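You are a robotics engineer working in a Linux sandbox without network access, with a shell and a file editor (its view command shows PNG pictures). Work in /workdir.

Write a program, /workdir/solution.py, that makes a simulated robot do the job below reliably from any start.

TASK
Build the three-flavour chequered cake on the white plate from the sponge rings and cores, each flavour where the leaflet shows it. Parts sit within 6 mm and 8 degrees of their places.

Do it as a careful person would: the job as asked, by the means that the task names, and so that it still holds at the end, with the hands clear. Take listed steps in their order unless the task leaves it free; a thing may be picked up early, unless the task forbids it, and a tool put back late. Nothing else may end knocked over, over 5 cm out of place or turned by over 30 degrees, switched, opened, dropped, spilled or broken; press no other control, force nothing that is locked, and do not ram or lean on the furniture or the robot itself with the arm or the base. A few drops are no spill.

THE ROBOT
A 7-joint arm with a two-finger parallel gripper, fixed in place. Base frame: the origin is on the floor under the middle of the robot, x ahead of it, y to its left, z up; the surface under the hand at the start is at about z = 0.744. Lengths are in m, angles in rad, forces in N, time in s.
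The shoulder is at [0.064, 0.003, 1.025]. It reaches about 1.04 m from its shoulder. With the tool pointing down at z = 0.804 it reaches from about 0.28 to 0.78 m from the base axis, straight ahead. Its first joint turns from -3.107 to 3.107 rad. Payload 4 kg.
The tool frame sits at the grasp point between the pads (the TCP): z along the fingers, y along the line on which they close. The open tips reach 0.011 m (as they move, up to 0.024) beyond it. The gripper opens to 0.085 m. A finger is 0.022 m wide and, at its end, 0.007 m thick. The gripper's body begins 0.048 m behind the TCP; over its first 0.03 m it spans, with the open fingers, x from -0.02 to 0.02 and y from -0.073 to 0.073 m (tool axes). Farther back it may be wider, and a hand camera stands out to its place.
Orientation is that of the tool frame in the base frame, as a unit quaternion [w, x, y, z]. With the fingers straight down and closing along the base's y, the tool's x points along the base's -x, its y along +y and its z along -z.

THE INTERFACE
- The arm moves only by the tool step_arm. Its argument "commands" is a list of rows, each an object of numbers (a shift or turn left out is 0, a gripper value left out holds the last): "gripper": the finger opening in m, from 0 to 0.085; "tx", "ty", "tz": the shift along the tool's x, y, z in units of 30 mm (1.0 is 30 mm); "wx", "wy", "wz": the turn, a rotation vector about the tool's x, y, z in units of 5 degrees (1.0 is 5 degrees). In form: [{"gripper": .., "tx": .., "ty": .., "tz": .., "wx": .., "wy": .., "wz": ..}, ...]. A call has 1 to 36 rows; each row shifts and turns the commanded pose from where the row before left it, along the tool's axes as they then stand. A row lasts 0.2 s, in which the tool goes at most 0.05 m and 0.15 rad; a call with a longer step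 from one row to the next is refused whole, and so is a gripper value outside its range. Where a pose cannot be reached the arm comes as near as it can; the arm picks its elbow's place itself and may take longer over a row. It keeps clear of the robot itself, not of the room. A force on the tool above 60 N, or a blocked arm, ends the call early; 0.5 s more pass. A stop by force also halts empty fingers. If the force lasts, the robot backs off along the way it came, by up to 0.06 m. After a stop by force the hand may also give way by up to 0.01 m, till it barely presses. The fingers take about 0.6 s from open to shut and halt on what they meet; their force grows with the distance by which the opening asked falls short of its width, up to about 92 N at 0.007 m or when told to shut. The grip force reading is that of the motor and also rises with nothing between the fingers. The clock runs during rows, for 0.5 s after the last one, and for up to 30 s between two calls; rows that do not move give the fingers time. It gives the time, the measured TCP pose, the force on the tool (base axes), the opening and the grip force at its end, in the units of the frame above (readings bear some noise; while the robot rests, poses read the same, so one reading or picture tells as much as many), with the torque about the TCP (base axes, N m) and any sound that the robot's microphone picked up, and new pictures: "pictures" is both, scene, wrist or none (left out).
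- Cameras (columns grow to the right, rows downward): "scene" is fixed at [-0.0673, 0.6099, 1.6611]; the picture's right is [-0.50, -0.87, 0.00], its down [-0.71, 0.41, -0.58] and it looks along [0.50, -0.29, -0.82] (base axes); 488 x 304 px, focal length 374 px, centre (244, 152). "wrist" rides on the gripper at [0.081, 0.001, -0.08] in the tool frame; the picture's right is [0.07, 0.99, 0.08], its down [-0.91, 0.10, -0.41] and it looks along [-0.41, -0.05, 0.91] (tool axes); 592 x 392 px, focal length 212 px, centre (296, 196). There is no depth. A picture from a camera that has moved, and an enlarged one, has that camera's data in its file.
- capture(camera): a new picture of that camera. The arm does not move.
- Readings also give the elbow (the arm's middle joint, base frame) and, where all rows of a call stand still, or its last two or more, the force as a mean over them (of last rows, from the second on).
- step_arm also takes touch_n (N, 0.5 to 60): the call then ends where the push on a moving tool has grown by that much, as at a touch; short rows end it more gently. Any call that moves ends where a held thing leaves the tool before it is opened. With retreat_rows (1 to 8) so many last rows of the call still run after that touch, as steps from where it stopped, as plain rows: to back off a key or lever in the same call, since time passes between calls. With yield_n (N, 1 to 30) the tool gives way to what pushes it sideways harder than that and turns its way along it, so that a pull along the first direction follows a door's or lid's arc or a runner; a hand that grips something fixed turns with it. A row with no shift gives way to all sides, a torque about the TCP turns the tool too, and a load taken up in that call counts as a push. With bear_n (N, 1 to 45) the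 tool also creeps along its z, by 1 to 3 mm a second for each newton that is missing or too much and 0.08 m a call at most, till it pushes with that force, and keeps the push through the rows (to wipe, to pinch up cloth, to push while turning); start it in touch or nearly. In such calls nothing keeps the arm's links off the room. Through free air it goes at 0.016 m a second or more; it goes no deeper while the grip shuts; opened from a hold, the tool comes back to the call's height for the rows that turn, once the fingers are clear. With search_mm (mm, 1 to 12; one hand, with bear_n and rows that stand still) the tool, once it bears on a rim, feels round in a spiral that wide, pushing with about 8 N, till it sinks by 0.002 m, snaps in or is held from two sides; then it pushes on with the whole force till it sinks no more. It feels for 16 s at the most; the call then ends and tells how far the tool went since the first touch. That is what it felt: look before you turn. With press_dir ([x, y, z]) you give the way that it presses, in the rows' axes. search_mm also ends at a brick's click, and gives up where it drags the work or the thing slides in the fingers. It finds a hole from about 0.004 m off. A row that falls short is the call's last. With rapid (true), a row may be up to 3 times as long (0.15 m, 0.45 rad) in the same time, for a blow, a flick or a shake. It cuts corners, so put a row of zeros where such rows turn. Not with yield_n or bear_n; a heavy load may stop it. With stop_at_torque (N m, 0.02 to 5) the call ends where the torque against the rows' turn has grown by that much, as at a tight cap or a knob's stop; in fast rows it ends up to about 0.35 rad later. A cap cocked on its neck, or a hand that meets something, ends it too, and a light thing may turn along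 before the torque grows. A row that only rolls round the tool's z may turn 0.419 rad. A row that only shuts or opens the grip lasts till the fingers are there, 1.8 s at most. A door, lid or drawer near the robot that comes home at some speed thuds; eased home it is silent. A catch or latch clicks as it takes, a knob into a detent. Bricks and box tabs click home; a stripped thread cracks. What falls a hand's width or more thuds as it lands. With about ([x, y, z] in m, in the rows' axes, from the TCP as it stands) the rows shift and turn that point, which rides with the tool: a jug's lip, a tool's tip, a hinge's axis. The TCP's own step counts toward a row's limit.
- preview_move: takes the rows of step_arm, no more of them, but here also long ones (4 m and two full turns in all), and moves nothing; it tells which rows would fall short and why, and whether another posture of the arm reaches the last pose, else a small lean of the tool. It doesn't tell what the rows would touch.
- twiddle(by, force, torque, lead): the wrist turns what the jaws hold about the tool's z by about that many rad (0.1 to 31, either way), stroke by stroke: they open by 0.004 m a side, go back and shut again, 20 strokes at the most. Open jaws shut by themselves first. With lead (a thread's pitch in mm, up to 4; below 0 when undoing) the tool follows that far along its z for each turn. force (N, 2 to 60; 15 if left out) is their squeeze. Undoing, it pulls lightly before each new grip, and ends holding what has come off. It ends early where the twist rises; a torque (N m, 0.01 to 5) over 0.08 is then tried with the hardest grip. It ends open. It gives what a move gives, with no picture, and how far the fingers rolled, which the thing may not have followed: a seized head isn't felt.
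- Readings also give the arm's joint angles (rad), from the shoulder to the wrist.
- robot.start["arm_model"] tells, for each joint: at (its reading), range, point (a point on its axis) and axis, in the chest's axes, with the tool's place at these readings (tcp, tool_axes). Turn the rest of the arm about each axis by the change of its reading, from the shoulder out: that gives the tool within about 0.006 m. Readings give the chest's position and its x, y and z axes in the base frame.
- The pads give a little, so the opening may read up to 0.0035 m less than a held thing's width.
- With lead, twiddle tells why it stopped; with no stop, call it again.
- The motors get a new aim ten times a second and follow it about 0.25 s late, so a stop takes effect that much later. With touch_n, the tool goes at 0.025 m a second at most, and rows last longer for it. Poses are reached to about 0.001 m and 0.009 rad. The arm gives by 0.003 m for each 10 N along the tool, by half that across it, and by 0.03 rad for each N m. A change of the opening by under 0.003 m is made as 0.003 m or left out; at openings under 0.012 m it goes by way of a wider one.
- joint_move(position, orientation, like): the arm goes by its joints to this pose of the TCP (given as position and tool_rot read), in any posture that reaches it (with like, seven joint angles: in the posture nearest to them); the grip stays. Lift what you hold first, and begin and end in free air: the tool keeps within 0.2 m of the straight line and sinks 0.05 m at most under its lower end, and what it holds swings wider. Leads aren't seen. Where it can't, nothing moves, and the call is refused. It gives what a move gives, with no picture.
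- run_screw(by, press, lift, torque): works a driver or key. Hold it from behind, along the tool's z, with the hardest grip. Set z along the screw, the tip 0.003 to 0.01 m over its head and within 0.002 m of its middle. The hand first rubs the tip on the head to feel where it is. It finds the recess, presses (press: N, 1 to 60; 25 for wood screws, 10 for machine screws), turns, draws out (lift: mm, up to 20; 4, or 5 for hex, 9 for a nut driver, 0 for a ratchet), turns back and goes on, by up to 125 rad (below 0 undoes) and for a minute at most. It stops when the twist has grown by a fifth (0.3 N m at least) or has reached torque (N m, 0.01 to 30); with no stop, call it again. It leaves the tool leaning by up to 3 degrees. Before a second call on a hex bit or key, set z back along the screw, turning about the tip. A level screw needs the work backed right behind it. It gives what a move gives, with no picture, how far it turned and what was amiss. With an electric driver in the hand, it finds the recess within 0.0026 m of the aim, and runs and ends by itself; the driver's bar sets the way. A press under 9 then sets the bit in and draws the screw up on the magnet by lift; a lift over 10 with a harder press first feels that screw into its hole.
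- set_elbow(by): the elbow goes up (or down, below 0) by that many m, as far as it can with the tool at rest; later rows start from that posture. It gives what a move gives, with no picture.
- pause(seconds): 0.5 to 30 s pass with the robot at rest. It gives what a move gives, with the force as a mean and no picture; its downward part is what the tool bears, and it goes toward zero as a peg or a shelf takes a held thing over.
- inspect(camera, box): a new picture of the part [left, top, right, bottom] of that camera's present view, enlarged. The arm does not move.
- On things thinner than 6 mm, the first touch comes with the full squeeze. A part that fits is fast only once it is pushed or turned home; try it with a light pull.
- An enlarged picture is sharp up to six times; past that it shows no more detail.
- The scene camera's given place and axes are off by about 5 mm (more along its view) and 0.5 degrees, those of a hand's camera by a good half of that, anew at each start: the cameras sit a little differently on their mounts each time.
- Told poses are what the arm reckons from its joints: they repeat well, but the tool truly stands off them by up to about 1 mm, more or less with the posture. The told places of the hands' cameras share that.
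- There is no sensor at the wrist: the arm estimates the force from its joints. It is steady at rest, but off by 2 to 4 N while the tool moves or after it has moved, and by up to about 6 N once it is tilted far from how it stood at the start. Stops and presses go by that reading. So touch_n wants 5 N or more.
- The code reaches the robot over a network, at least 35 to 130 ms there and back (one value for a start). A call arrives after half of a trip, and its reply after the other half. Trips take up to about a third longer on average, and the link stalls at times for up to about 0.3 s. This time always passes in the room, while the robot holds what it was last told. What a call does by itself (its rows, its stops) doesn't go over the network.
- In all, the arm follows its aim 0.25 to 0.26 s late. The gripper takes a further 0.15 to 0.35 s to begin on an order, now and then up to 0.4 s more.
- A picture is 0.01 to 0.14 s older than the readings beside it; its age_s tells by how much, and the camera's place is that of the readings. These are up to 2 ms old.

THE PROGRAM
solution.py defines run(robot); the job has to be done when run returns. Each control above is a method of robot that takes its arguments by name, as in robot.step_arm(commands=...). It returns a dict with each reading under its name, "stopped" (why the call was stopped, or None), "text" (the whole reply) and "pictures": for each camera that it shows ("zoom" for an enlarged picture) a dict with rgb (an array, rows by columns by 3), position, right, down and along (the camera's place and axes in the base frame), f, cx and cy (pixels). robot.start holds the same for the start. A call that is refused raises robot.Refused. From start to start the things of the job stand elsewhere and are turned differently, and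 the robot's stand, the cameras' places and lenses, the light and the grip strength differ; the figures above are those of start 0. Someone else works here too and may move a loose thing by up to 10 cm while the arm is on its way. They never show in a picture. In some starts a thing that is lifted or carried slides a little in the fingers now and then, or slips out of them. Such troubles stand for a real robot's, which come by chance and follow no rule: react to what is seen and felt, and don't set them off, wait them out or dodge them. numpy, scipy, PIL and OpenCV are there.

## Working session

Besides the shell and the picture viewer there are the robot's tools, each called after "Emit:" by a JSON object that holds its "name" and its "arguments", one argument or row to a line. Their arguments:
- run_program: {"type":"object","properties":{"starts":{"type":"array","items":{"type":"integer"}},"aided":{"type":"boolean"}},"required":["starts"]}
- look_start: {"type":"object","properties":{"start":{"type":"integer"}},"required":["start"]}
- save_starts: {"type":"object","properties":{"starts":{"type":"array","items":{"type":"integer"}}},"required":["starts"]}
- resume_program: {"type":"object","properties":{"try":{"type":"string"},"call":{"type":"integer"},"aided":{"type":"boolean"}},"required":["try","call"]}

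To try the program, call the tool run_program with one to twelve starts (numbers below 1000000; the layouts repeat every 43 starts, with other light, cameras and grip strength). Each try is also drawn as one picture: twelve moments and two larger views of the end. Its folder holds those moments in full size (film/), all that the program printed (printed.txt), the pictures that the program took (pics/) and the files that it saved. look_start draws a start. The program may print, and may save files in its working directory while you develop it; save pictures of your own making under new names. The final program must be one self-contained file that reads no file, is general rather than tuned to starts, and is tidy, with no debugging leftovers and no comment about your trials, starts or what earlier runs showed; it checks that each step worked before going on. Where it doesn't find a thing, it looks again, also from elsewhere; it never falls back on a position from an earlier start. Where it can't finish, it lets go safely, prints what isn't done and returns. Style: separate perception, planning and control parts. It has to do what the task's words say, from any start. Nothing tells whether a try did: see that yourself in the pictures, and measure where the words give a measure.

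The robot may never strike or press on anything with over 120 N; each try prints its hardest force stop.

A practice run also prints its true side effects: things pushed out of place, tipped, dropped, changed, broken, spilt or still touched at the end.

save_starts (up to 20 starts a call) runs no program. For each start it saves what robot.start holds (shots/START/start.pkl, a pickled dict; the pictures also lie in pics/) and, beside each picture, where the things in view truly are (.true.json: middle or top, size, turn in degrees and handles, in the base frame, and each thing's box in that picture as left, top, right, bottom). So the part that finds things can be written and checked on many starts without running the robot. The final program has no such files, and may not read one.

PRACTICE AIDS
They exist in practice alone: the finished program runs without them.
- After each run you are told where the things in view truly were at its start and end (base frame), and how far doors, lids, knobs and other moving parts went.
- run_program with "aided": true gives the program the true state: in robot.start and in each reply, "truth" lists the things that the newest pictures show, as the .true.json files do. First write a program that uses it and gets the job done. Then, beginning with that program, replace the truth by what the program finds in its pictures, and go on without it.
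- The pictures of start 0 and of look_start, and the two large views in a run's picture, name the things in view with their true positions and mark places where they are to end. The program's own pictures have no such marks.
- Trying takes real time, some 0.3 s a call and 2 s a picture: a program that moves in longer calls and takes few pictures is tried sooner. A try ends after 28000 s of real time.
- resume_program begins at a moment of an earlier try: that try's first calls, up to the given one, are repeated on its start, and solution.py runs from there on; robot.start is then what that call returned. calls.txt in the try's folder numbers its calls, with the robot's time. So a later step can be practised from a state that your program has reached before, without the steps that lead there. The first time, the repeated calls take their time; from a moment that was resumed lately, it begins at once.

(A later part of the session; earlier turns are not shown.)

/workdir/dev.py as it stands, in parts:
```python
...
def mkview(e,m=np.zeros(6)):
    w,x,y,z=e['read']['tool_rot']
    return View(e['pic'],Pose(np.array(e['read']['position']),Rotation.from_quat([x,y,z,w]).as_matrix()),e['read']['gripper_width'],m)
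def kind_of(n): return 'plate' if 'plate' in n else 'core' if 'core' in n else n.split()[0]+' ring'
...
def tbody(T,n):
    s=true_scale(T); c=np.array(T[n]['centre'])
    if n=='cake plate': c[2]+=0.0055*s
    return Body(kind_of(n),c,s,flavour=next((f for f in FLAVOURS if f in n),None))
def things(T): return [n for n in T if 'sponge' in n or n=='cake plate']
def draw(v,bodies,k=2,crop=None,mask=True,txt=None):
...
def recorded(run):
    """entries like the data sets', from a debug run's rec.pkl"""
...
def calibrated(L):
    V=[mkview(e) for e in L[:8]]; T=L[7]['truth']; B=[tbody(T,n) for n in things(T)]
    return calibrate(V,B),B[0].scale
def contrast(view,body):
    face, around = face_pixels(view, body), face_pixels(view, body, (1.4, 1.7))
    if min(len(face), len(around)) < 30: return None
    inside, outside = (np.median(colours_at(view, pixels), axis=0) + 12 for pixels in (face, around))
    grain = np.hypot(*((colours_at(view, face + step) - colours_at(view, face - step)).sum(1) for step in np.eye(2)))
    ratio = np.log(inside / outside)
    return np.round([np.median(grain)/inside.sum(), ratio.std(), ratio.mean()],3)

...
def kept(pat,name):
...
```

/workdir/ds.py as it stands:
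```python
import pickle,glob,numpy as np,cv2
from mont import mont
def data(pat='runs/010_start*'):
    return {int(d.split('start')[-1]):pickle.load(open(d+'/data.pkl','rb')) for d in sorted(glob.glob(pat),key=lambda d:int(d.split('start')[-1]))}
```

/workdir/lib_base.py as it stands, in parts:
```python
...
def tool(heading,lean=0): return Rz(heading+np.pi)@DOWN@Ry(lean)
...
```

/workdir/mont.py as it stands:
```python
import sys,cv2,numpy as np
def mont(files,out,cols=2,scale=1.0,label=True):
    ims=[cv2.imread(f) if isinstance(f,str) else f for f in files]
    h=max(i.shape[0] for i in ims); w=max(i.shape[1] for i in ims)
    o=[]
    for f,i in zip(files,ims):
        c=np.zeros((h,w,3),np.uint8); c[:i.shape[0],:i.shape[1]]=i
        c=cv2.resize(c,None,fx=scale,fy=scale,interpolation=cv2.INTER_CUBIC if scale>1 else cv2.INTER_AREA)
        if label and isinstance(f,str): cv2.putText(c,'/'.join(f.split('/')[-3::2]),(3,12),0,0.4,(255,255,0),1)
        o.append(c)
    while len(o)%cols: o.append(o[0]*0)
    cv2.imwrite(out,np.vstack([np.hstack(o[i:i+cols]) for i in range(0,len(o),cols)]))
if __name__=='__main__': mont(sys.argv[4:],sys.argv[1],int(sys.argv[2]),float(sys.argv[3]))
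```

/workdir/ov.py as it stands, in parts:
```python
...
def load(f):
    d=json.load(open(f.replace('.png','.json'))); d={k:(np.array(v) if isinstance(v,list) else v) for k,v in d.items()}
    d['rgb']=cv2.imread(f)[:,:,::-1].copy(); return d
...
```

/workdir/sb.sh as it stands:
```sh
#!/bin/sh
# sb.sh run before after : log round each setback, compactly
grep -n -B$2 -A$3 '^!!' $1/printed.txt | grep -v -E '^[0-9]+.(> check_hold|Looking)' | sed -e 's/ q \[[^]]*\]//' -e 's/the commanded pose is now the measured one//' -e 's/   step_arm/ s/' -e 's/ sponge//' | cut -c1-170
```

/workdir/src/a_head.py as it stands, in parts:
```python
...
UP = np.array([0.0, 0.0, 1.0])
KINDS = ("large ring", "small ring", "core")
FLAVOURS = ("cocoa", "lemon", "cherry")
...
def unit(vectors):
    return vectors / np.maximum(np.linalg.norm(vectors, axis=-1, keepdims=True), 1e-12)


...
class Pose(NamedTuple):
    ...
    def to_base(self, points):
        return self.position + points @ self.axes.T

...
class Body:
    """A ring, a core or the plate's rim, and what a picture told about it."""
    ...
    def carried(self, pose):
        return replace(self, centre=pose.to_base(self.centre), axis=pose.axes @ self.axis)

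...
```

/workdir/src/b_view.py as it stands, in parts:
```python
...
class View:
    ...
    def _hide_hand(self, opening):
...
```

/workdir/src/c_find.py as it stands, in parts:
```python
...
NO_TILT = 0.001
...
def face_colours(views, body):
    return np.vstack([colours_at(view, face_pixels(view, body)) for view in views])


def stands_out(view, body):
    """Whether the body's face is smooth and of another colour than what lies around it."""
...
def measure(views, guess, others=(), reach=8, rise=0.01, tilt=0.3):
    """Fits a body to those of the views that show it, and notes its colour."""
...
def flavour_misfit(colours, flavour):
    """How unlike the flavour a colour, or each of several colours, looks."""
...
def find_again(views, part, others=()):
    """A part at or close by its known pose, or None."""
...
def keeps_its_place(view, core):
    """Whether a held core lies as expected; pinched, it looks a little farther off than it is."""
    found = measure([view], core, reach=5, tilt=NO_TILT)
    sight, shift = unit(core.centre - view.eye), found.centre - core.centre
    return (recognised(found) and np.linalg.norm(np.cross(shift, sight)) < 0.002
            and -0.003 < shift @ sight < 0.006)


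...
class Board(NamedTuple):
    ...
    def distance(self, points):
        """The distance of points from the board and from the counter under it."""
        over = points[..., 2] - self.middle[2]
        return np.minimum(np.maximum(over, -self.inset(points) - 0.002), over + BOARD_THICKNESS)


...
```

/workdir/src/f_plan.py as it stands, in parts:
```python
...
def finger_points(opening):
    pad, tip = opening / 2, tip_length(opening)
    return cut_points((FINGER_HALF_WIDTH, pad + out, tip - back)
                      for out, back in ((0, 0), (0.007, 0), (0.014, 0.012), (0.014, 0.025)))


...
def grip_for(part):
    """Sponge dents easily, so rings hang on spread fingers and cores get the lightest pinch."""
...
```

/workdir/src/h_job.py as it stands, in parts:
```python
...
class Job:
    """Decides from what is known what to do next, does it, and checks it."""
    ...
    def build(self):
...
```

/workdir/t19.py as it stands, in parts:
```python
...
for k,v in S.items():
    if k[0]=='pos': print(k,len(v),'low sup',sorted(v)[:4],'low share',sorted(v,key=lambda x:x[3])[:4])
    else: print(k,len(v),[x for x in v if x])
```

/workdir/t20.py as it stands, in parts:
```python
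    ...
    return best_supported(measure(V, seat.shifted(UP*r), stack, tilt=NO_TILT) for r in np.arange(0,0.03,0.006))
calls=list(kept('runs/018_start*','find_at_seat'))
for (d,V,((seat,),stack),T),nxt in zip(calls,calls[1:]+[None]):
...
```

Emit:
{"name": "run_program", "arguments": {
  "starts": [44,47,50,54,57,70],
  "aided": true
}}

```text
start 44: the program ran to its end; ended at 674 s after 420 calls; force stops 0; side effects: none; picture: runs/020_start44/film.png
truly, at the start (base frame, m): cake plate middle [0.634, 0.063, 0.763], turned -109.0 degrees; large cocoa sponge ring middle [0.618, -0.162, 0.769], turned -33.0 degrees; small cherry sponge ring middle [0.476, 0.244, 0.769], turned -158.0 degrees; lemon sponge core middle [0.66, -0.33, 0.769], turned -140.0 degrees; large cherry sponge ring middle [0.672, 0.324, 0.769], turned 51.0 degrees; small lemon sponge ring middle [0.469, -0.203, 0.769], turned 67.0 degrees; cocoa sponge core middle [0.497, 0.086, 0.769], turned 42.0 degrees; large lemon sponge ring middle [0.519, 0.441, 0.769], turned 39.0 degrees; small cocoa sponge ring middle [0.475, -0.068, 0.769], turned 113.0 degrees; cherry sponge core middle [0.461, 0.138, 0.769], turned -77.0 degrees; olive work board middle [0.582, 0.057, 0.747], turned -94.0 degrees
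truly, at the end (base frame, m): cake plate middle [0.634, 0.063, 0.763], turned -109.0 degrees; large cocoa sponge ring middle [0.632, 0.064, 0.779], turned -11.0 degrees; large cherry sponge ring middle [0.635, 0.062, 0.805], turned 30.0 degrees; large lemon sponge ring middle [0.635, 0.062, 0.832], turned 0.0 degrees; small cocoa sponge ring middle [0.634, 0.062, 0.832], turned 138.0 degrees; cherry sponge core middle [0.633, 0.062, 0.832], turned -95.0 degrees; olive work board middle [0.582, 0.057, 0.747], turned -94.0 degrees
                                                                                                                                                                                                                                                                                                                                                                                                                                                                                                                                                                                                                                                                                                                                                                                                                                                                                                                                                                                                                                                                                                                                                                                                                                                                                                                                                                                                                                                                                                                                                                                                                                                                                                                                                                                                                                                                                                                         
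SUM 674s cpu 53 real 695 #1 push [-8.  5.] | !152 the cherry small ring does not sit in its place | #3 offset [-5.  1.] | !266 the cherry large ring does not sit in its place | #4 push [-5.  2.] | !342 the lemon small ring does not sit in its place | !373 the plate is not to be seen | !390 the plate is not to be seen | !406 the plate is not to be seen | #5 carry 0.55 d69 h96 | !449 left | !451 the cocoa core is not in the fingers | !456 the cocoa core is not where it was | #6 offset [2. 7.] | !542 the lemon large ring does not sit in its place | #8 push [-5. -5.] | The cake is built. co,ch,le,ch,le,co,le,co,ch | TRUE xy<=2.2 z<=0.6 tilt<=180

start 47: the program ran to its end; ended at 356 s after 205 calls; force stops 0; side effects: none; picture: runs/020_start47/film.png
truly, at the start (base frame, m): cake plate middle [0.559, -0.12, 0.754], turned -97.0 degrees; large lemon sponge ring middle [0.541, 0.221, 0.759], turned 23.0 degrees; small cherry sponge ring middle [0.426, 0.039, 0.759], turned -162.0 degrees; cocoa sponge core middle [0.458, -0.054, 0.759], turned -96.0 degrees; large cherry sponge ring middle [0.576, -0.279, 0.759], turned 132.0 degrees; small cocoa sponge ring middle [0.417, -0.438, 0.759], turned -155.0 degrees; lemon sponge core middle [0.594, -0.515, 0.742], turned 164.0 degrees; large cocoa sponge ring middle [0.635, 0.067, 0.759], turned -87.0 degrees; small lemon sponge ring middle [0.392, -0.224, 0.759], turned -113.0 degrees; cherry sponge core middle [0.421, -0.139, 0.759], turned -88.0 degrees; olive work board middle [0.535, -0.106, 0.739], turned -104.0 degrees; cake leaflet middle [0.836, -0.204, 0.863], turned -103.0 degrees
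truly, at the end (base frame, m): cake plate middle [0.559, -0.12, 0.754], turned -97.0 degrees; large lemon sponge ring middle [0.563, -0.128, 0.769], turned -15.0 degrees; small cherry sponge ring middle [0.563, -0.128, 0.768], turned 179.0 degrees; cocoa sponge core middle [0.517, -0.005, 0.759], turned -99.0 degrees; large cherry sponge ring middle [0.576, -0.279, 0.759], turned 132.0 degrees; small cocoa sponge ring middle [0.417, -0.438, 0.759], turned -155.0 degrees; lemon sponge core middle [0.594, -0.515, 0.742], turned 164.0 degrees; large cocoa sponge ring middle [0.635, 0.067, 0.759], turned -87.0 degrees; small lemon sponge ring middle [0.392, -0.224, 0.759], turned -113.0 degrees; cherry sponge core middle [0.421, -0.139, 0.759], turned -88.0 degrees; olive work board middle [0.535, -0.106, 0.739], turned -104.0 degrees
                                                                                                                                                                                                                                                                                                                                                                                                                                                                                                                                                                                                                                                                                                                                                                                                                                                                                                                                                                                                                                                                                                                                                                                                                                                                                                                                                                                                                                                                                                                                                                                                                 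                                                                                                                                                                                                                                                                                                                                                                 
SUM 356s cpu 25 real 336 #1 push [ 4. -9.] | !142 the cherry small ring does not sit in its place | #2 carry 0.26 d129 h61 | !246 left | !263 the cocoa core needs another grip | !269 the cocoa core is not where it was | !295 the top layer is off the middle | !309 the top layer is off the middle | !316 the top layer is off the middle | !323 the top layer is off the middle | !330 the top layer is off the middle | !342 the top layer is off the middle | !350 the top layer is off the middle | Not done: the cake lacks the cocoa core, le,ch,co,ch,co,le,co,le,ch | TRUE xy<=396.5 z<=8.8 tilt<=1

start 50: the program ran to its end; ended at 191 s after 96 calls; force stops 0; side effects: none; picture: runs/020_start50/film.png
truly, at the start (base frame, m): cake plate middle [0.681, 0.077, 0.771], turned -98.0 degrees; large lemon sponge ring middle [0.697, 0.395, 0.776], turned 81.0 degrees; small cocoa sponge ring middle [0.588, 0.225, 0.776], turned 8.0 degrees; cherry sponge core middle [0.479, 0.022, 0.769], turned 48.0 degrees; large cocoa sponge ring middle [0.661, -0.123, 0.776], turned 170.0 degrees; small cherry sponge ring middle [0.501, -0.26, 0.776], turned -48.0 degrees; lemon sponge core middle [0.68, -0.338, 0.759], turned -73.0 degrees; large cherry sponge ring middle [0.74, 0.246, 0.776], turned -148.0 degrees; small lemon sponge ring middle [0.512, -0.102, 0.776], turned 138.0 degrees; cocoa sponge core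 middle [0.531, 0.139, 0.776], turned -67.0 degrees; olive work board middle [0.644, 0.058, 0.755], turned -98.0 degrees
truly, at the end (base frame, m): cake plate middle [0.681, 0.077, 0.771], turned -98.0 degrees; large lemon sponge ring middle [0.678, 0.071, 0.786], turned 56.0 degrees; small cocoa sponge ring middle [0.588, 0.225, 0.776], turned 8.0 degrees; cherry sponge core middle [0.479, 0.022, 0.769], turned 48.0 degrees; large cocoa sponge ring middle [0.661, -0.123, 0.776], turned 170.0 degrees; small cherry sponge ring middle [0.501, -0.26, 0.776], turned -48.0 degrees; lemon sponge core middle [0.68, -0.338, 0.759], turned -73.0 degrees; large cherry sponge ring middle [0.74, 0.246, 0.776], turned -148.0 degrees; small lemon sponge ring middle [0.512, -0.102, 0.776], turned 138.0 degrees; cocoa sponge core middle [0.531, 0.139, 0.776], turned -67.0 degrees; olive work board middle [0.644, 0.058, 0.755], turned -98.0 degrees
                                                                                                                                                                                                                                                                                                                                                                                                                                                                                                                                                                                                                                                                                                                                                                                                                                                                                                                                                                                                                                                                                                                                                                                                                                                                                                                                                                                                                                                                                                      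                                                                                                                                                                                                                                                                                                                                                                                      
SUM 191s cpu 34 real 180 #0 offset [-3. -7.] | !112 the lemon large ring does not sit in its place | !119 the fingers can't get at the lemon large ring | !126 the fingers can't get at the lemon large ring | !133 the fingers can't get at the lemon large ring | !146 the fingers can't get at the lemon large ring | !152 the fingers can't get at the lemon large ring | !159 the fingers can't get at the lemon large ring | !166 the fingers can't get at the lemon large ring | !178 the fingers can't get at the lemon large ring | !186 the fingers can't get at the lemon large ring | Not done: the cake lacks the lemon large le,co,ch,co,ch,le,ch,le,co | TRUE xy<=415.0 z<=9.6 tilt<=36

start 54: the program ran to its end; ended at 634 s after 392 calls; force stops 0; side effects: none; picture: runs/020_start54/film.png
truly, at the start (base frame, m): cake plate middle [0.708, -0.19, 0.766], turned -112.0 degrees; large cherry sponge ring middle [0.666, 0.197, 0.771], turned -57.0 degrees; small lemon sponge ring middle [0.484, -0.334, 0.77], turned -77.0 degrees; cocoa sponge core middle [0.548, -0.083, 0.771], turned -113.0 degrees; large lemon sponge ring middle [0.687, -0.361, 0.771], turned -79.0 degrees; small cocoa sponge ring middle [0.561, -0.538, 0.768], turned 93.0 degrees; cherry sponge core middle [0.529, -0.196, 0.771], turned 130.0 degrees; large cocoa sponge ring middle [0.783, 0.008, 0.771], turned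 128.0 degrees; small cherry sponge ring middle [0.609, 0.021, 0.771], turned 86.0 degrees; lemon sponge core middle [0.682, -0.509, 0.771], turned 76.0 degrees; olive work board middle [0.675, -0.174, 0.75], turned -102.0 degrees
truly, at the end (base frame, m): cake plate middle [0.714, -0.199, 0.766], turned -112.0 degrees; large cherry sponge ring middle [0.714, -0.2, 0.78], turned -89.0 degrees; large lemon sponge ring middle [0.714, -0.198, 0.806], turned -68.0 degrees; large cocoa sponge ring middle [0.711, -0.198, 0.832], turned 108.0 degrees; small cherry sponge ring middle [0.711, -0.199, 0.832], turned 95.0 degrees; lemon sponge core middle [0.711, -0.199, 0.832], turned 98.0 degrees
                                                                                                                                                                                                                                                                                                                                                                                                                                                                                                                                                                                                                                                                                                                                                                                                                                                                                                                                                                                                                                                                                                                                                                                                                                                                                                                                                                                                                                                                                                                                                                                                                                                                                                                                                              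                                                                                                                                    
SUM 634s cpu 37 real 652 sm t22 p0 | #1 push [-4. -8.] | !140 the lemon small ring does not sit in its place | !196 the cocoa core is not where it was | #2 push [8. 2.] | #3 offset [1. 5.] | !302 the lemon large ring does not sit in its place | sm t19 p20 | #5 push [-8.  0.] | #6 offset [-1. -6.] | !463 the cocoa large ring does not sit in its place | #7 push [-5. -8.] | !543 the cherry small ring does not sit in its place | !567 stopped in row 7: the force on the tool changed by as much as was aske | !575 stopped in row 9: the force on the tool changed by as much as was aske | co t0 p20 | The cake is built. ch,le,co,le,co,ch,co,ch,le | TRUE xy<=3.2 z<=0.8 tilt<=0

start 57: the program ran to its end; ended at 180 s after 96 calls; force stops 0; side effects: none; picture: runs/020_start57/film.png
truly, at the start (base frame, m): cake plate middle [0.685, 0.132, 0.77], turned -84.0 degrees; large lemon sponge ring middle [0.708, -0.083, 0.776], turned 165.0 degrees; small cherry sponge ring middle [0.517, 0.253, 0.776], turned -41.0 degrees; cocoa sponge core middle [0.542, -0.072, 0.776], turned -82.0 degrees; large cherry sponge ring middle [0.601, 0.492, 0.776], turned 142.0 degrees; small cocoa sponge ring middle [0.814, -0.226, 0.771], turned 99.0 degrees; lemon sponge core middle [0.553, 0.173, 0.776], turned 117.0 degrees; large cocoa sponge ring middle [0.706, 0.324, 0.776], turned -91.0 degrees; small lemon sponge ring middle [0.504, -0.166, 0.776], turned 71.0 degrees; cherry sponge core middle [0.709, -0.21, 0.776], turned 154.0 degrees
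truly, at the end (base frame, m): cake plate middle [0.685, 0.132, 0.77], turned -84.0 degrees; large lemon sponge ring middle [0.689, 0.131, 0.785], turned -175.0 degrees; small cherry sponge ring middle [0.517, 0.253, 0.776], turned -41.0 degrees; cocoa sponge core middle [0.542, -0.072, 0.776], turned -82.0 degrees; large cherry sponge ring middle [0.601, 0.492, 0.776], turned 142.0 degrees; small cocoa sponge ring middle [0.814, -0.226, 0.771], turned 99.0 degrees; lemon sponge core middle [0.553, 0.173, 0.776], turned 117.0 degrees; large cocoa sponge ring middle [0.706, 0.324, 0.776], turned -91.0 degrees; small lemon sponge ring middle [0.504, -0.166, 0.776], turned 71.0 degrees; cherry sponge core middle [0.709, -0.21, 0.776], turned 154.0 degrees; olive work board middle [0.651, 0.119, 0.754], turned -90.0 degrees
                                                                                                                                                                                                                                                                                                                                                                                                                                                                                                                                                                                                                                                                                                                                                                                                                                                                                                                                                                                                                                                                                                                                                                                                                                                                                                                                                                                                                                                                                                                                                                                                                            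                                                                                                                                                                                                                                                                
SUM 180s cpu 19 real 162 #0 offset [ 4. -1.] | !99 the lemon large ring does not sit in its place | !106 the fingers can't get at the lemon large ring | !114 the fingers can't get at the lemon large ring | !121 the fingers can't get at the lemon large ring | !133 the fingers can't get at the lemon large ring | !140 the fingers can't get at the lemon large ring | !147 the fingers can't get at the lemon large ring | !154 the fingers can't get at the lemon large ring | !166 the fingers can't get at the lemon large ring | !174 the fingers can't get at the lemon large ring | Not done: the cake lacks the lemon large le,ch,co,ch,co,le,co,le,ch | TRUE xy<=380.5 z<=11.6 tilt<=18

start 70: the program ran to its end; ended at 230 s after 123 calls; force stops 0; side effects: none; picture: runs/020_start70/film.png
truly, at the start (base frame, m): cake plate middle [0.66, 0.054, 0.763], turned -103.0 degrees; large cocoa sponge ring middle [0.572, 0.418, 0.768], turned -135.0 degrees; small cherry sponge ring middle [0.612, -0.292, 0.768], turned -52.0 degrees; lemon sponge core middle [0.794, -0.279, 0.76], turned 19.0 degrees; large cherry sponge ring middle [0.69, -0.147, 0.768], turned 99.0 degrees; small lemon sponge ring middle [0.5, -0.127, 0.768], turned -12.0 degrees; cocoa sponge core middle [0.49, 0.003, 0.768], turned 130.0 degrees; large lemon sponge ring middle [0.67, 0.268, 0.768], turned 96.0 degrees; small cocoa sponge ring middle [0.525, 0.275, 0.768], turned 122.0 degrees; cherry sponge core middle [0.553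, -0.22, 0.768], turned -38.0 degrees; olive work board middle [0.609, 0.064, 0.748], turned -87.0 degrees
truly, at the end (base frame, m): cake plate middle [0.66, 0.054, 0.763], turned -103.0 degrees; large cocoa sponge ring middle [0.661, 0.051, 0.776], turned -169.0 degrees; small cherry sponge ring middle [0.661, 0.052, 0.776], turned -20.0 degrees; lemon sponge core middle [0.794, -0.279, 0.76], turned 18.0 degrees; large cherry sponge ring middle [0.69, -0.147, 0.768], turned 99.0 degrees; small lemon sponge ring middle [0.5, -0.127, 0.768], turned -12.0 degrees; cocoa sponge core middle [0.49, 0.003, 0.768], turned 130.0 degrees; large lemon sponge ring middle [0.67, 0.268, 0.768], turned 96.0 degrees; small cocoa sponge ring middle [0.525, 0.275, 0.768], turned 122.0 degrees; cherry sponge core middle [0.553, -0.22, 0.768], turned -38.0 degrees; olive work board middle [0.609, 0.064, 0.748], turned -87.0 degrees
                                                                                                                                                                                                                                                                                                                                                                                                                                                                                                                                                                                                                                                                                                                                                                                                                                                                                                                                                                                                                                                                                                                                                                                                                                                                                                                                                                                                                                                                                                                       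                                                                                                                                                                                                                                                                                                                                                                                                                                  
SUM 230s cpu 34 real 230 #0 offset [ 3. -5.] | !151 the fingers can't get at the lemon core | !157 the fingers can't get at the lemon core | !164 the fingers can't get at the lemon core | !171 the fingers can't get at the lemon core | !184 the fingers can't get at the lemon core | !191 the fingers can't get at the lemon core | !197 the fingers can't get at the lemon core | !203 the fingers can't get at the lemon core | !216 the fingers can't get at the lemon core | !224 the fingers can't get at the lemon core | Not done: the cake lacks the lemon core, co,ch,le,ch,le,co,le,co,ch | TRUE xy<=358.9 z<=8.6 tilt<=44
```

```bash
cd /workdir && cat >> dev.py <<'EOF'
class Done(Exception): pass
class Replay:
    """plays a run's recorded replies back, up to call `last`"""
    class Refused(Exception): pass
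    def __init__(s,run,last):
        s.R=pickle.load(open(run+'/rec.pkl','rb')); s.i=0; s.last=last; s.start=s.R[0][2]; s.T={}
    def __getattr__(s,n):
        def f(**kw):
            s.i+=1
            if s.i>s.last or s.R[s.i][0]!=n: raise Done((s.i,n))
            r=s.R[s.i][2]; s.T.update({t['name']:t for t in r.get('truth',[])})
            if n=='capture': p=r['pictures']['wrist']; p['rgb']=cv2.imdecode(p['rgb'],1)[...,::-1].copy()
            return r
        return f
def replay(run,last):
    rb=Replay(run,last); job=Job(rb)
    try: job.build()
    except Done as e: print('stopped at',e)
    return job,rb.T
EOF
./sb.sh runs/020_start57 8 10 | head -32; ./sb.sh runs/020_start70 7 1 | head -20; grep -A3 'plan_grasp.*lemon sponge core' runs/015_start27/printed.txt | cut -c1-200; ./sb.sh runs/020_start47 14 12 | sed -n '1,125p' | grep -v -E 'pic|pause'
```

```text
69- s 8 96.6 [0.6423, 0.0003, 0.8874] w 0.0853 0.1 F [-1.0, 2.0, 2.2] 
70-   pic 43
71- s 9 99.3 [0.5924, 0.2352, 0.8871] w 0.0853 0.0 F [0.7, -1.6, 2.7] 
72-   pic 45
73-< find_stack 0.0s [-0.  -0.2 -0. ]
74-< look_at_cake 0.0s layer off [0. 0. 0.] plate cake plate err [-0.4 -0.5  1.1] sup 1.00 tilt 0/0
75-< find_at_seat 0.7s large lemon ring err [-0.2 -0.4 -0.6] sup 0.86 tilt 0/0 off seat [ 4.2 -0.9 -0.8]
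76-< check_seat 0.7s False
77:!! the lemon large ring does not sit in its place
79-> back_off []
80- s 7 102.2 [0.5924, 0.2348, 0.9372] w 0.0853 0.1 F [-0.5, 1.6, 0.4] 
81-> fetch [('large ring', 'lemon')]
82- s 7 104.2 [0.596, 0.1634, 0.8864] w 0.0853 0.0 F [-0.1, 0.7, 2.3] 
83-   pic 48
84- s 7 106.4 [0.658, 0.0376, 0.8863] w 0.0853 0.0 F [1.0, 0.3, 1.2] 
85-   pic 50
86-< plan_grasp 0.3s None
87:!! the fingers can't get at the lemon large ring
89-> back_off []
90- s 7 108.9 [0.6582, 0.0371, 0.9357] w 0.0853 0.1 F [-0.2, 0.9, 1.1] 
91-> fetch [('large ring', 'lemon')]
92- s 9 111.4 [0.6169, 0.0641, 0.8866] w 0.0853 0.1 F [-1.0, 1.1, 3.2] 
93-   pic 53
94- s 7 113.5 [0.6233, 0.2044, 0.8872] w 0.0853 0.0 F [0.6, 0.1, 3.7] 
95-   pic 55
96-< plan_grasp 0.3s None
97:!! the fingers can't get at the lemon large ring
99-> back_off []
100- s 7 116.0 [0.6237, 0.2046, 0.9381] w 0.0853 0.0 F [0.1, 0.8, 0.6] 
101-> fetch [('large ring', 'lemon')]
102- s 11 118.9 [0.5909, 0.1396, 0.8872] w 0.0853 0.0 F [0.3, 1.2, 2.4] 
103-   pic 58
115-< check_seat 0.8s True
116-> fetch [('core', 'lemon')]
117- s 9 148.5 [0.7543, -0.1889, 0.863] w 0.0853 0.0 F [-1.8, 1.8, 0.6] 
118-   pic 70
119- s 7 150.6 [0.7053, -0.3203, 0.863] w 0.0853 0.0 F [-0.9, 0.6, 0.3] 
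120-   pic 72
121-< plan_grasp 0.1s None
122:!! the fingers can't get at the lemon core
--
125- s 7 152.8 [0.7045, -0.3199, 0.9139] w 0.0853 0.2 F [-0.2, 1.3, -1.7] 
126-> fetch [('core', 'lemon')]
127- s 7 154.7 [0.7177, -0.3406, 0.8615] w 0.0853 0.1 F [-0.6, 1.5, 0.2] 
128-   pic 75
129- s 7 157.1 [0.7334, -0.2017, 0.8627] w 0.0853 0.1 F [-0.6, 0.7, 0.6] 
130-   pic 77
131-< plan_grasp 0.1s None
132:!! the fingers can't get at the lemon core
--
135- s 7 159.2 [0.7334, -0.201, 0.9133] w 0.0853 0.0 F [-0.9, 1.1, -1.6] 
136-> fetch [('core', 'lemon')]
< plan_grasp 0.1s lemon sponge core err [ 0.6  0.1 -0.2] sup 0.95 tilt 38/39 lean 17 twist 21 pitch 55
   step_arm 7 143.3 [0.7834, -0.2745, 0.823] w 0.0513 0.1 F [-0.5, -1.1, -0.4] q [-0.4  1.1 -0.1  0.7  0.   1.   0.4] 
   pic 70
> grasp []
--
< plan_grasp 0.2s lemon sponge core err [1.1 0.5 0.1] sup 0.90 tilt 0/0 lean 0 twist -0 pitch 0
   step_arm 7 177.9 [0.4897, 0.3683, 0.8218] w 0.0513 0.1 F [1.1, -1.4, -0.3] q [ 1.2  1.   0.9  1.4 -0.8  1.2  0.6] 
   pic 92
> grasp []
106-FAULT push [ 4. -9.]
107- s 11 127.6 [0.5203, -0.0459, 0.8421] w 0.0115 0.0 F [-2.8, 0.4, -0.9] 
108- s 12 130.6 [0.5205, -0.0459, 0.7921] w 0.0115 0.1 F [-1.0, 0.7, 0.1] 
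109- s 11 133.4 [0.5284, -0.062, 0.7926] w 0.0115 0.0 F [0.4, 1.0, -0.7] 
110- s 9 135.8 [0.5201, -0.0457, 0.8422] w 0.0115 0.0 F [0.7, -1.6, -2.5] 
111-> look_at_cake []
112- s 13 139.1 [0.5204, 0.013, 0.87] w 0.0853 0.1 F [-0.6, -1.4, -2.4] 
114- s 11 142.0 [0.4635, -0.221, 0.8696] w 0.0853 0.0 F [0.3, -1.0, -1.1] 
116-< find_stack 0.0s [-0.1  0.3  0. ]
117-< look_at_cake 0.1s layer off [-0.5  0.3  0. ] plate cake plate err [ 0.  -0.3  0.9] sup 0.99 tilt 0/0
118-< find_at_seat 0.8s small cherry ring err [ 0.1  0.6 -0.5] sup 0.84 tilt 0/0 off seat [ 4.6 -8.5 -0.3]
119-< check_seat 0.9s False
120:!! the cherry small ring does not sit in its place
122-> back_off []
123- s 7 144.9 [0.4633, -0.221, 0.9201] w 0.0853 0.1 F [-0.3, -1.6, -2.5] 
124-> fetch [('small ring', 'cherry')]
125- s 7 146.9 [0.495, -0.1985, 0.8694] w 0.0853 0.1 F [0.5, 0.2, -0.8] 
127- s 7 149.1 [0.4943, -0.0578, 0.8695] w 0.0853 0.1 F [-0.7, -1.4, -2.5] 
129-< plan_grasp 0.3s small cherry ring err [-0.   0.4 -1.2] sup 0.84 tilt 0/0 lean 0 twist 0 pitch 0
130- s 7 151.5 [0.5631, -0.1289, 0.8227] w 0.0029 0.1 F [-1.0, 0.3, -1.1] 
132-> grasp []
--
260- s 6 239.4 [0.5141, 0.0037, 0.8347] w 0.0403 0.8 F [-0.9, 0.3, -2.4] 
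263-< keeps_its_place 0.0s True
264-< check_hold 0.0s cocoa core err [ 0.  -1.1 -0.4] sup 0.88 tilt 0/0 in hand [-0.   0.7 26.1]
265-> deliver []
266- s 1 240.3 [0.518, -0.0077, 0.8353] w 0.0403 0.8 F [0.1, -0.6, -1.8] 
267-FAULT carry 0.26 d129 h61
268- s 1 241.5 [0.5179, -0.0079, 0.835] w 0.0482 0.1 F [-0.3, -0.7, -2.0] 
271- s 1 245.4 [0.5179, -0.0079, 0.835] w 0.0403 0.0 F [-0.4, -0.7, -2.1] 
273:!! left
275-> back_off []
276- s 7 248.6 [0.5181, -0.0082, 0.8851] w 0.0403 0.0 F [-0.8, 0.1, -1.7] 
279-< keeps_its_place 0.0s True
280-< check_hold 0.0s cocoa core err [  1.  -4. 100.] sup 0.88 tilt 0/0 in hand [-0.   0.7 26.1]
281-> deliver []
282- s 9 251.1 [0.5628, -0.1267, 0.8367] w 0.0403 0.0 F [-0.1, 0.4, -1.5] 
285-< keeps_its_place 0.0s False
286-< check_hold 0.2s cocoa core err [  51.2 -123.6   40.7] sup 0.60 tilt 0/0 in hand [ 5.9  0.6 36.9]
287-< find_stack 0.0s [-0.2  0.5  0. ]
288-> set_down []
289- s 13 254.6 [0.4957, -0.3707, 0.8394] w 0.0403 0.1 F [0.6, 0.6, -2.2] 
292-< keeps_its_place 0.0s False
293-< check_hold 0.2s cocoa core err [  -5.8 -381.6   66.2] sup 0.53 tilt 46/0 in hand [22.2  2.  14. ]
294-> put []
295- s 3 256.1 [0.4964, -0.3711, 0.8399] w 0.0403 0.1 F [-0.7, 0.4, -1.2] 
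296- s 11 258.9 [0.4968, -0.3707, 0.7976] w 0.0403 0.0 F [1.0, 1.1, -1.5] 
297- s 1 259.9 [0.4968, -0.3707, 0.7978] w 0.0482 0.0 F [0.9, 1.1, -1.4] 
299- s 5 262.6 [0.4962, -0.3713, 0.8382] w 0.0482 0.1 F [-0.8, -0.1, -2.6] 
300:!! the cocoa core needs another grip
302-> back_off []
303- s 7 264.6 [0.4963, -0.3713, 0.8883] w 0.0482 0.0 F [0.4, 0.1, -1.3] 
304-> fetch [('core', 'cocoa')]
305- s 7 266.6 [0.4036, -0.3606, 0.8616] w 0.0853 0.1 F [-0.6, -0.5, -1.6] 
307- s 7 268.7 [0.5184, -0.2784, 0.862] w 0.0853 0.1 F [0.4, -0.4, -2.8] 
309:!! the cocoa core is not where it was
311-> back_off []
312- s 7 271.6 [0.518, -0.2783, 0.912] w 0.0853 0.2 F [-0.9, 0.1, -3.2] 
313-> search [('core', 'cocoa')]
314-> check_seat []
315-> look_at_cake []
316- s 15 275.2 [0.5265, -0.2609, 0.8689] w 0.0853 0.0 F [0.5, -1.8, -0.8] 
318- s 11 278.1 [0.467, -0.0286, 0.8694] w 0.0853 0.1 F [0.3, -1.5, -3.5] 
320-< find_stack 0.0s [0.3 0.1 0. ]
321-< look_at_cake 0.1s layer off [ 4.  -7.5  0. ] plate cake plate err [ 0.4 -0.1  0.9] sup 0.99 tilt 0/0
--
336-  small lemon ring err [0.1 1.2 0.3] sup 0.86 tilt 0/0
337-  lemon core err [-0.3  0.3 -0.6] sup 0.81 tilt 1/0
338-  cherry core err [-0.2  0.7  0.5] sup 0.88 tilt 1/0
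339-  large cherry ring err [-0.9  1.1  0.4] sup 0.89 tilt 0/0
340-  small cocoa ring err [-0.9  0.9 -0.2] sup 0.85 tilt 1/0
341-  cocoa core err [0.1 0.3 0.9] sup 0.86 tilt 1/0
342-> centre_layer []
343-> look_at_cake []
344- s 8 292.0 [0.4662, -0.0278, 0.8692] w 0.0853 0.0 F [-0.4, -0.6, -0.6] 
346- s 11 294.9 [0.5265, -0.2603, 0.8692] w 0.0853 0.0 F [0.6, 1.1, -2.2] 
348-< find_stack 0.0s [ 0.  -0.1  0. ]
349-< look_at_cake 0.1s layer off [ 4.  -7.8  0. ] plate cake plate err [ 0.  -0.1  0.9] sup 0.99 tilt 0/0
350:!! the top layer is off the middle
352-> back_off []
353- s 7 297.0 [0.5268, -0.2605, 0.9199] w 0.0853 0.2 F [0.7, -0.1, -2.3] 
354- s 14 300.4 [0.5193, 0.0502, 1.1493] w 0.0853 0.0 F [0.9, -1.0, -2.1] 
355-   joint_move 0 302.5 [0.5197, 0.0498, 1.1497] w 0.0853 0.1 F [0.9, -1.0, -2.2] 
356-> centre_layer []
357-> look_at_cake []
358- s 15 306.1 [0.5933, 0.0068, 0.8695] w 0.0853 0.1 F [0.4, -0.1, -1.7] 
360- s 9 308.6 [0.4299, -0.1689, 0.8697] w 0.0853 0.0 F [1.1, -0.7, -1.3] 
362-< find_stack 0.0s [ 0.  -0.2  0. ]
363-< look_at_cake 0.1s layer off [ 3.9 -7.9  0. ] plate cake plate err [ 0.1 -0.3  0.9] sup 0.99 tilt 0/0
364:!! the top layer is off the middle
366-> back_off []
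367- s 7 310.8 [0.4292, -0.1683, 0.9197] w 0.0853 0.1 F [1.7, 0.6, -3.2] 
368-> centre_layer []
369-> look_at_cake []
370- s 9 313.2 [0.4665, -0.2272, 0.8695] w 0.0853 0.0 F [0.2, -0.9, -1.7] 
372- s 11 316.1 [0.5254, 0.0058, 0.8697] w 0.0853 0.0 F [-0.3, -2.3, -1.9] 
374-< find_stack 0.0s [0.1 0.1 0. ]
375-< look_at_cake 0.1s layer off [ 3.9 -7.9  0. ] plate cake plate err [ 0.2 -0.2  0.9] sup 0.99 tilt 0/0
376:!! the top layer is off the middle
378-> back_off []
379- s 7 318.3 [0.5247, 0.0054, 0.92] w 0.0853 0.0 F [0.0, 0.2, -2.6] 
```

```bash
cd /workdir && grep -n -B2 -E 'err \[  1.  -4. 100|51.2 -123|-5.8 -381' runs/020_start47/printed.txt | head -0; sed -n 275,293p runs/020_start47/printed.txt | grep pic; cat > t22.py <<'EOF'
from dev import *
IM=[]
for d,(v,),((core,),),T in kept('runs/020_start47','keeps_its_place'):
    f=measure([v], core, reach=5, tilt=NO_TILT); g=find_again([v],core)
    print(v.tag,keeps_its_place(v,core),round(f.support,2),f.colour,core.colour,stands_out(v,f),contrast(v,f),g and (round(g.support,2),g.colour))
    IM.append(draw(v,[g or f],2.5,crop=(core.centre,90),txt=str(v.tag)))
mont(IM,'v/a.png',2)
EOF
python3 t22.py
```

```text
   pic 140
   pic 142
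   pic 144
132 True 0.9 [71.21582  43.958008 15.138672] [95.53418  56.475586 21.980469] True [ 0.05   0.206 -0.461] (0.91, array([71.15332 , 43.97754 , 15.021484], dtype=float32))
140 False 0.46 [156.05078  105.680664  25.411133] [95.53418  56.475586 21.980469] False [0.114 0.022 0.106] None
142 False 0.31 [225.73047   98.17969   61.464844] [95.53418  56.475586 21.980469] True [0.053 0.159 0.273] (0.53, array([119.11914 ,  70.881836,  48.335938], dtype=float32))
144 False 0.26 [185.60205  113.00391   24.206543] [119.296875  70.97266   49.328125] True [0.063 0.028 0.035] (0.54, array([204.0332  , 128.40137 ,  33.689453], dtype=float32))
```

View /workdir/v/a.png

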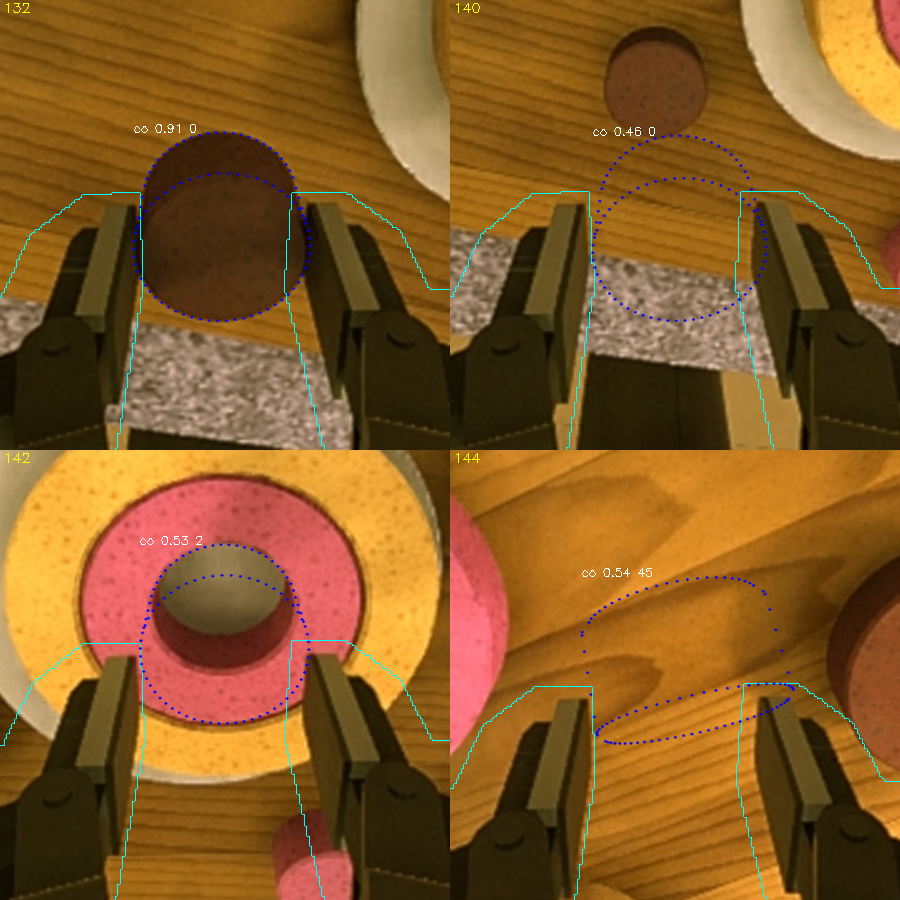

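```bash
cd /workdir && for k in 'large' 'small' 'core'; do echo $k; grep -h '^< check_hold' runs/01[689]_start*/printed.txt runs/020_start{44,54}/printed.txt | grep "$k" | sed 's/.* sup \([0-9.]*\) tilt \([0-9/]*\).*/\1(\2)/' | sort | awk '{a[NR]=$0} END{for(i=1;i<=14;i++)printf "%s ",a[i]; print "... n="NR" med "a[int(NR/2)]}'; done; echo loose; grep -h '^< plan_grasp' runs/01[5689]_start*/printed.txt runs/020_start*/printed.txt | grep sup | sed 's/.*s \([a-z]* [a-z]*\).* sup \([0-9.]*\) tilt \([0-9/]*\).*/\2(\3,\1)/' | sort | head -14 | tr '\n' ' '
cat > t23.py <<'EOF'
from dev import *
import collections
rng=np.random.default_rng(0); S=collections.defaultdict(list)
def share(v,b):
    C=face_colours([v],b); return round(float(np.mean(np.argmin([flavour_misfit(C,f) for f in FLAVOURS],axis=0)==FLAVOURS.index(b.flavour))),2)
for d in sorted(glob.glob('runs/018_start*')):
    L=recorded(d); mo,s=calibrated(L); prev=None
    for e in L[9:]:
        v=mkview(e,mo); T=e['truth']; B=[tbody(T,n) for n in things(T)]; w=e['read']['gripper_width']
        H=[b for b in B if np.linalg.norm(b.centre-v.tool.position)<0.032]
        if H:
            r=find_again([v],H[0]); S['pos',H[0].kind].append((round(r.support,2),share(v,r),H[0].flavour[:2]))
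        elif rng.random()<0.5:
            b=Body(KINDS[rng.choice(3,p=[.2,.2,.6])],np.zeros(3),s,-UP,flavour=FLAVOURS[rng.integers(3)]); b.centre=UP*{'core':.026,'small ring':.02,'large ring':.011}[b.kind]
            v.clear[2:-2,2:-2]=1; v._hide_hand(w); v._hide_hand(grip_for(b).hold)
            r=find_again([v],b.carried(v.tool))
            if r and r.distance(v.tool.to_base(finger_points(grip_for(b).hold))).min()>0.003: r=None
            S['neg',b.kind].append(r and (round(r.support,2),share(v,r),b.flavour[:2]))
for k,v in S.items():
    if k[0]=='pos': print(k,len(v),'low sup',sorted(v)[:4],'low share',sorted(v,key=lambda x:x[1])[:8])
    else: print(k,len(v),sorted(x for x in v if x))
EOF
export OMP_NUM_THREADS=1 OPENBLAS_NUM_THREADS=1; echo; time python3 t23.py
```

```text
large
0.70(0/0) 0.74(0/0) 0.78(0/0) 0.78(0/1) 0.79(0/0) 0.79(0/0) 0.79(0/0) 0.80(0/0) 0.80(0/0) 0.81(0/0) 0.81(0/0) 0.81(0/1) 0.82(0/0) 0.82(0/0) ... n=191 med 0.91(0/0)
small
0.60(0/0) 0.78(0/1) 0.80(0/0) 0.81(0/0) 0.82(23/23) 0.83(0/0) 0.84(0/0) 0.84(0/0) 0.84(0/0) 0.84(0/0) 0.84(0/0) 0.84(0/0) 0.85(0/0) 0.86(0/0) ... n=209 med 0.94(0/0)
core
0.66(0/0) 0.69(0/180) 0.69(0/180) 0.70(0/0) 0.71(0/0) 0.71(0/0) 0.74(0/0) 0.74(0/0) 0.74(10/0) 0.75(0/0) 0.76(0/14) 0.76(0/14) 0.76(0/14) 0.77(0/0) ... n=192 med 0.89(0/0)
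loose
0.63(0/180,cocoa sponge) 0.67(0/0,large cocoa) 0.68(0/0,small cocoa) 0.68(44/51,cherry sponge) 0.71(0/0,large cocoa) 0.72(0/0,large cocoa) 0.72(0/0,small cocoa) 0.72(0/0,small cocoa) 0.72(0/0,small cocoa) 0.72(0/0,small lemon) 0.73(0/0,cocoa sponge) 0.73(0/0,large cocoa) 0.73(0/0,small cocoa) 0.74(0/0,large cocoa) 
('neg', 'large ring') 44 [(0.61, 0.58, 'ch')]
('pos', 'large ring') 60 low sup [(0.7, 1.0, 'le'), (0.73, 1.0, 'le'), (0.78, 1.0, 'le'), (0.8, 1.0, 'le')] low share [(0.93, 0.62, 'ch'), (0.91, 0.82, 'ch'), (0.92, 0.86, 'ch'), (0.95, 0.92, 'le'), (0.85, 0.92, 'le'), (0.86, 0.93, 'le'), (0.93, 0.93, 'le'), (0.86, 0.94, 'ch')]
('pos', 'small ring') 61 low sup [(0.6, 1.0, 'le'), (0.78, 1.0, 'co'), (0.8, 1.0, 'co'), (0.85, 1.0, 'co')] low share [(0.87, 0.41, 'le'), (0.9, 0.46, 'ch'), (0.95, 0.51, 'ch'), (0.95, 0.53, 'le'), (0.9, 0.55, 'ch'), (0.95, 0.56, 'le'), (0.94, 0.61, 'ch'), (0.96, 0.66, 'ch')]
('neg', 'core') 144 [(0.51, 0.0, 'ch'), (0.53, 0.0, 'ch'), (0.53, 0.0, 'le'), (0.54, 1.0, 'co'), (0.55, 0.0, 'ch'), (0.55, 0.0, 'ch'), (0.55, 1.0, 'co'), (0.56, 0.0, 'ch'), (0.56, 0.0, 'ch'), (0.56, 0.86, 'le'), (0.57, 0.0, 'ch'), (0.57, 0.0, 'le'), (0.57, 0.82, 'le'), (0.58, 0.08, 'le'), (0.58, 0.31, 'co'), (0.58, 0.8, 'co'), (0.58, 1.0, 'co'), (0.59, 0.0, 'le'), (0.61, 0.0, 'ch'), (0.61, 0.0, 'ch'), (0.61, 0.61, 'le'), (0.61, 0.99, 'co'), (0.62, 0.76, 'le'), (0.63, 0.79, 'co'), (0.64, 0.01, 'le'), (0.64, 0.86, 'co'), (0.65, 0.82, 'co'), (0.67, 0.09, 'co'), (0.67, 0.68, 'co'), (0.68, 0.0, 'co'), (0.72, 1.0, 'co')]
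('pos', 'core') 60 low sup [(0.6, 0.85, 'le'), (0.74, 1.0, 'le'), (0.75, 1.0, 'le'), (0.78, 0.94, 'le')] low share [(0.89, 0.09, 'le'), (0.88, 0.15, 'le'), (0.95, 0.24, 'le'), (0.94, 0.24, 'ch'), (0.86, 0.28, 'ch'), (0.83, 0.3, 'le'), (0.93, 0.35, 'ch'), (0.95, 0.44, 'ch')]
('neg', 'small ring') 44 [(0.5, 0.16, 'co'), (0.53, 0.13, 'ch'), (0.53, 0.85, 'le'), (0.56, 0.11, 'le')]
real	0m48.431s
user	0m48.253s
sys	0m0.112s
```

```bash
cd /workdir && cat > t24.py <<'EOF'
from dev import *
rng=np.random.default_rng(0); OUT=[]
for d in sorted(glob.glob(sys.argv[1])):
    L=recorded(d); mo,s=calibrated(L); own={}
    for n,vs,args in pickle.load(open(d+'/calls.pkl','rb')):
        if n=='find_at_seat': own[args[0][0]['kind'],args[0][0]['flavour']]=args[0][0]['colour']
    for e in L[9:]:
        v=mkview(e,mo); T=e['truth']; B=[tbody(T,n) for n in things(T)]; w=e['read']['gripper_width']
        H=[b for b in B if np.linalg.norm(b.centre-v.tool.position)<0.032]
        if H: b=H[0]; r=find_again([v],b)
        else:
            b=Body(KINDS[rng.choice(3,p=[.2,.2,.6])],np.zeros(3),s,-UP,flavour=FLAVOURS[rng.integers(3)]); b.centre=UP*{'core':.026,'small ring':.02,'large ring':.011}[b.kind]
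            v._hide_hand(grip_for(b).hold)
            r=find_again([v],b.carried(v.tool))
            if r and r.distance(v.tool.to_base(finger_points(grip_for(b).hold))).min()>0.003: r=None
        if r: OUT.append((bool(H),b.kind,b.flavour,r.support,face_colours([v],r),own[b.name],d[5:],e['tag']))
        elif H: print('missed',d,e['tag'])
pickle.dump(OUT,open(sys.argv[2],'wb'))
EOF
export OMP_NUM_THREADS=1 OPENBLAS_NUM_THREADS=1; python3 t24.py 'runs/018_start*' /tmp/h1.pkl & python3 t24.py 'runs/016_start*' /tmp/h2.pkl; wait
cat > t25.py <<'EOF'
from dev import *
O=pickle.load(open('/tmp/h1.pkl','rb'))+pickle.load(open('/tmp/h2.pkl','rb'))
M={'own':lambda C,o:np.percentile(np.linalg.norm(unit(C)-unit(o),axis=1),80),
   'uni':lambda C,o:np.percentile(np.linalg.norm(unit(C)-unit(np.median(C,0)),axis=1),85)}
for n,f in M.items():
  for pos in (True,False):
    for fl in FLAVOURS:
        X=sorted((round(float(f(C,o)),3),round(s,2),k[:2]) for p,k,F,s,C,o,*_ in O if p==pos and F==fl)
        print(n,pos,fl,len(X),X[len(X)//2][0],X[-5:] if pos else X[:7])
EOF
python3 t25.py
```

```text
own True cocoa 136 0.036 [(0.073, 0.93, 'co'), (0.074, 0.87, 'co'), (0.078, 0.92, 'co'), (0.082, 0.76, 'co'), (0.124, 0.76, 'co')]
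own True lemon 139 0.086 [(0.211, 0.84, 'sm'), (0.246, 0.83, 'co'), (0.253, 0.89, 'co'), (0.351, 0.86, 'co'), (0.369, 0.88, 'co')]
own True cherry 135 0.072 [(0.188, 0.88, 'co'), (0.191, 0.89, 'la'), (0.202, 0.9, 'sm'), (0.208, 0.93, 'co'), (0.243, 0.96, 'co')]
own False cocoa 63 0.132 [(0.03, 0.61, 'co'), (0.034, 0.65, 'co'), (0.037, 0.65, 'co'), (0.043, 0.58, 'co'), (0.046, 0.7, 'co'), (0.047, 0.51, 'co'), (0.049, 0.88, 'co')]
own False lemon 69 0.192 [(0.035, 0.55, 'co'), (0.052, 0.59, 'co'), (0.075, 0.51, 'co'), (0.079, 0.59, 'co'), (0.081, 0.56, 'co'), (0.084, 0.52, 'co'), (0.085, 0.5, 'co')]
own False cherry 71 0.284 [(0.186, 0.5, 'co'), (0.192, 0.51, 'sm'), (0.192, 0.6, 'co'), (0.193, 0.53, 'co'), (0.193, 0.54, 'co'), (0.196, 0.66, 'co'), (0.2, 0.59, 'co')]
uni True cocoa 136 0.034 [(0.052, 0.79, 'co'), (0.052, 0.91, 'co'), (0.054, 0.61, 'la'), (0.058, 0.76, 'co'), (0.065, 0.76, 'co')]
uni True lemon 139 0.032 [(0.126, 0.86, 'co'), (0.135, 0.79, 'la'), (0.14, 0.85, 'la'), (0.143, 0.78, 'la'), (0.151, 0.81, 'la')]
uni True cherry 135 0.034 [(0.08, 0.87, 'la'), (0.085, 0.87, 'la'), (0.094, 0.94, 'sm'), (0.099, 0.9, 'la'), (0.145, 0.85, 'la')]
uni False cocoa 63 0.05 [(0.018, 0.55, 'co'), (0.02, 0.52, 'co'), (0.023, 0.54, 'co'), (0.024, 0.55, 'co'), (0.024, 0.61, 'co'), (0.025, 0.66, 'co'), (0.027, 0.61, 'co')]
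uni False lemon 69 0.041 [(0.021, 0.5, 'co'), (0.021, 0.57, 'co'), (0.022, 0.55, 'co'), (0.023, 0.52, 'co'), (0.023, 0.52, 'co'), (0.023, 0.59, 'co'), (0.024, 0.51, 'co')]
uni False cherry 71 0.042 [(0.018, 0.55, 'co'), (0.021, 0.64, 'co'), (0.022, 0.5, 'co'), (0.022, 0.54, 'co'), (0.022, 0.6, 'co'), (0.024, 0.51, 'co'), (0.024, 0.54, 'co')]
```

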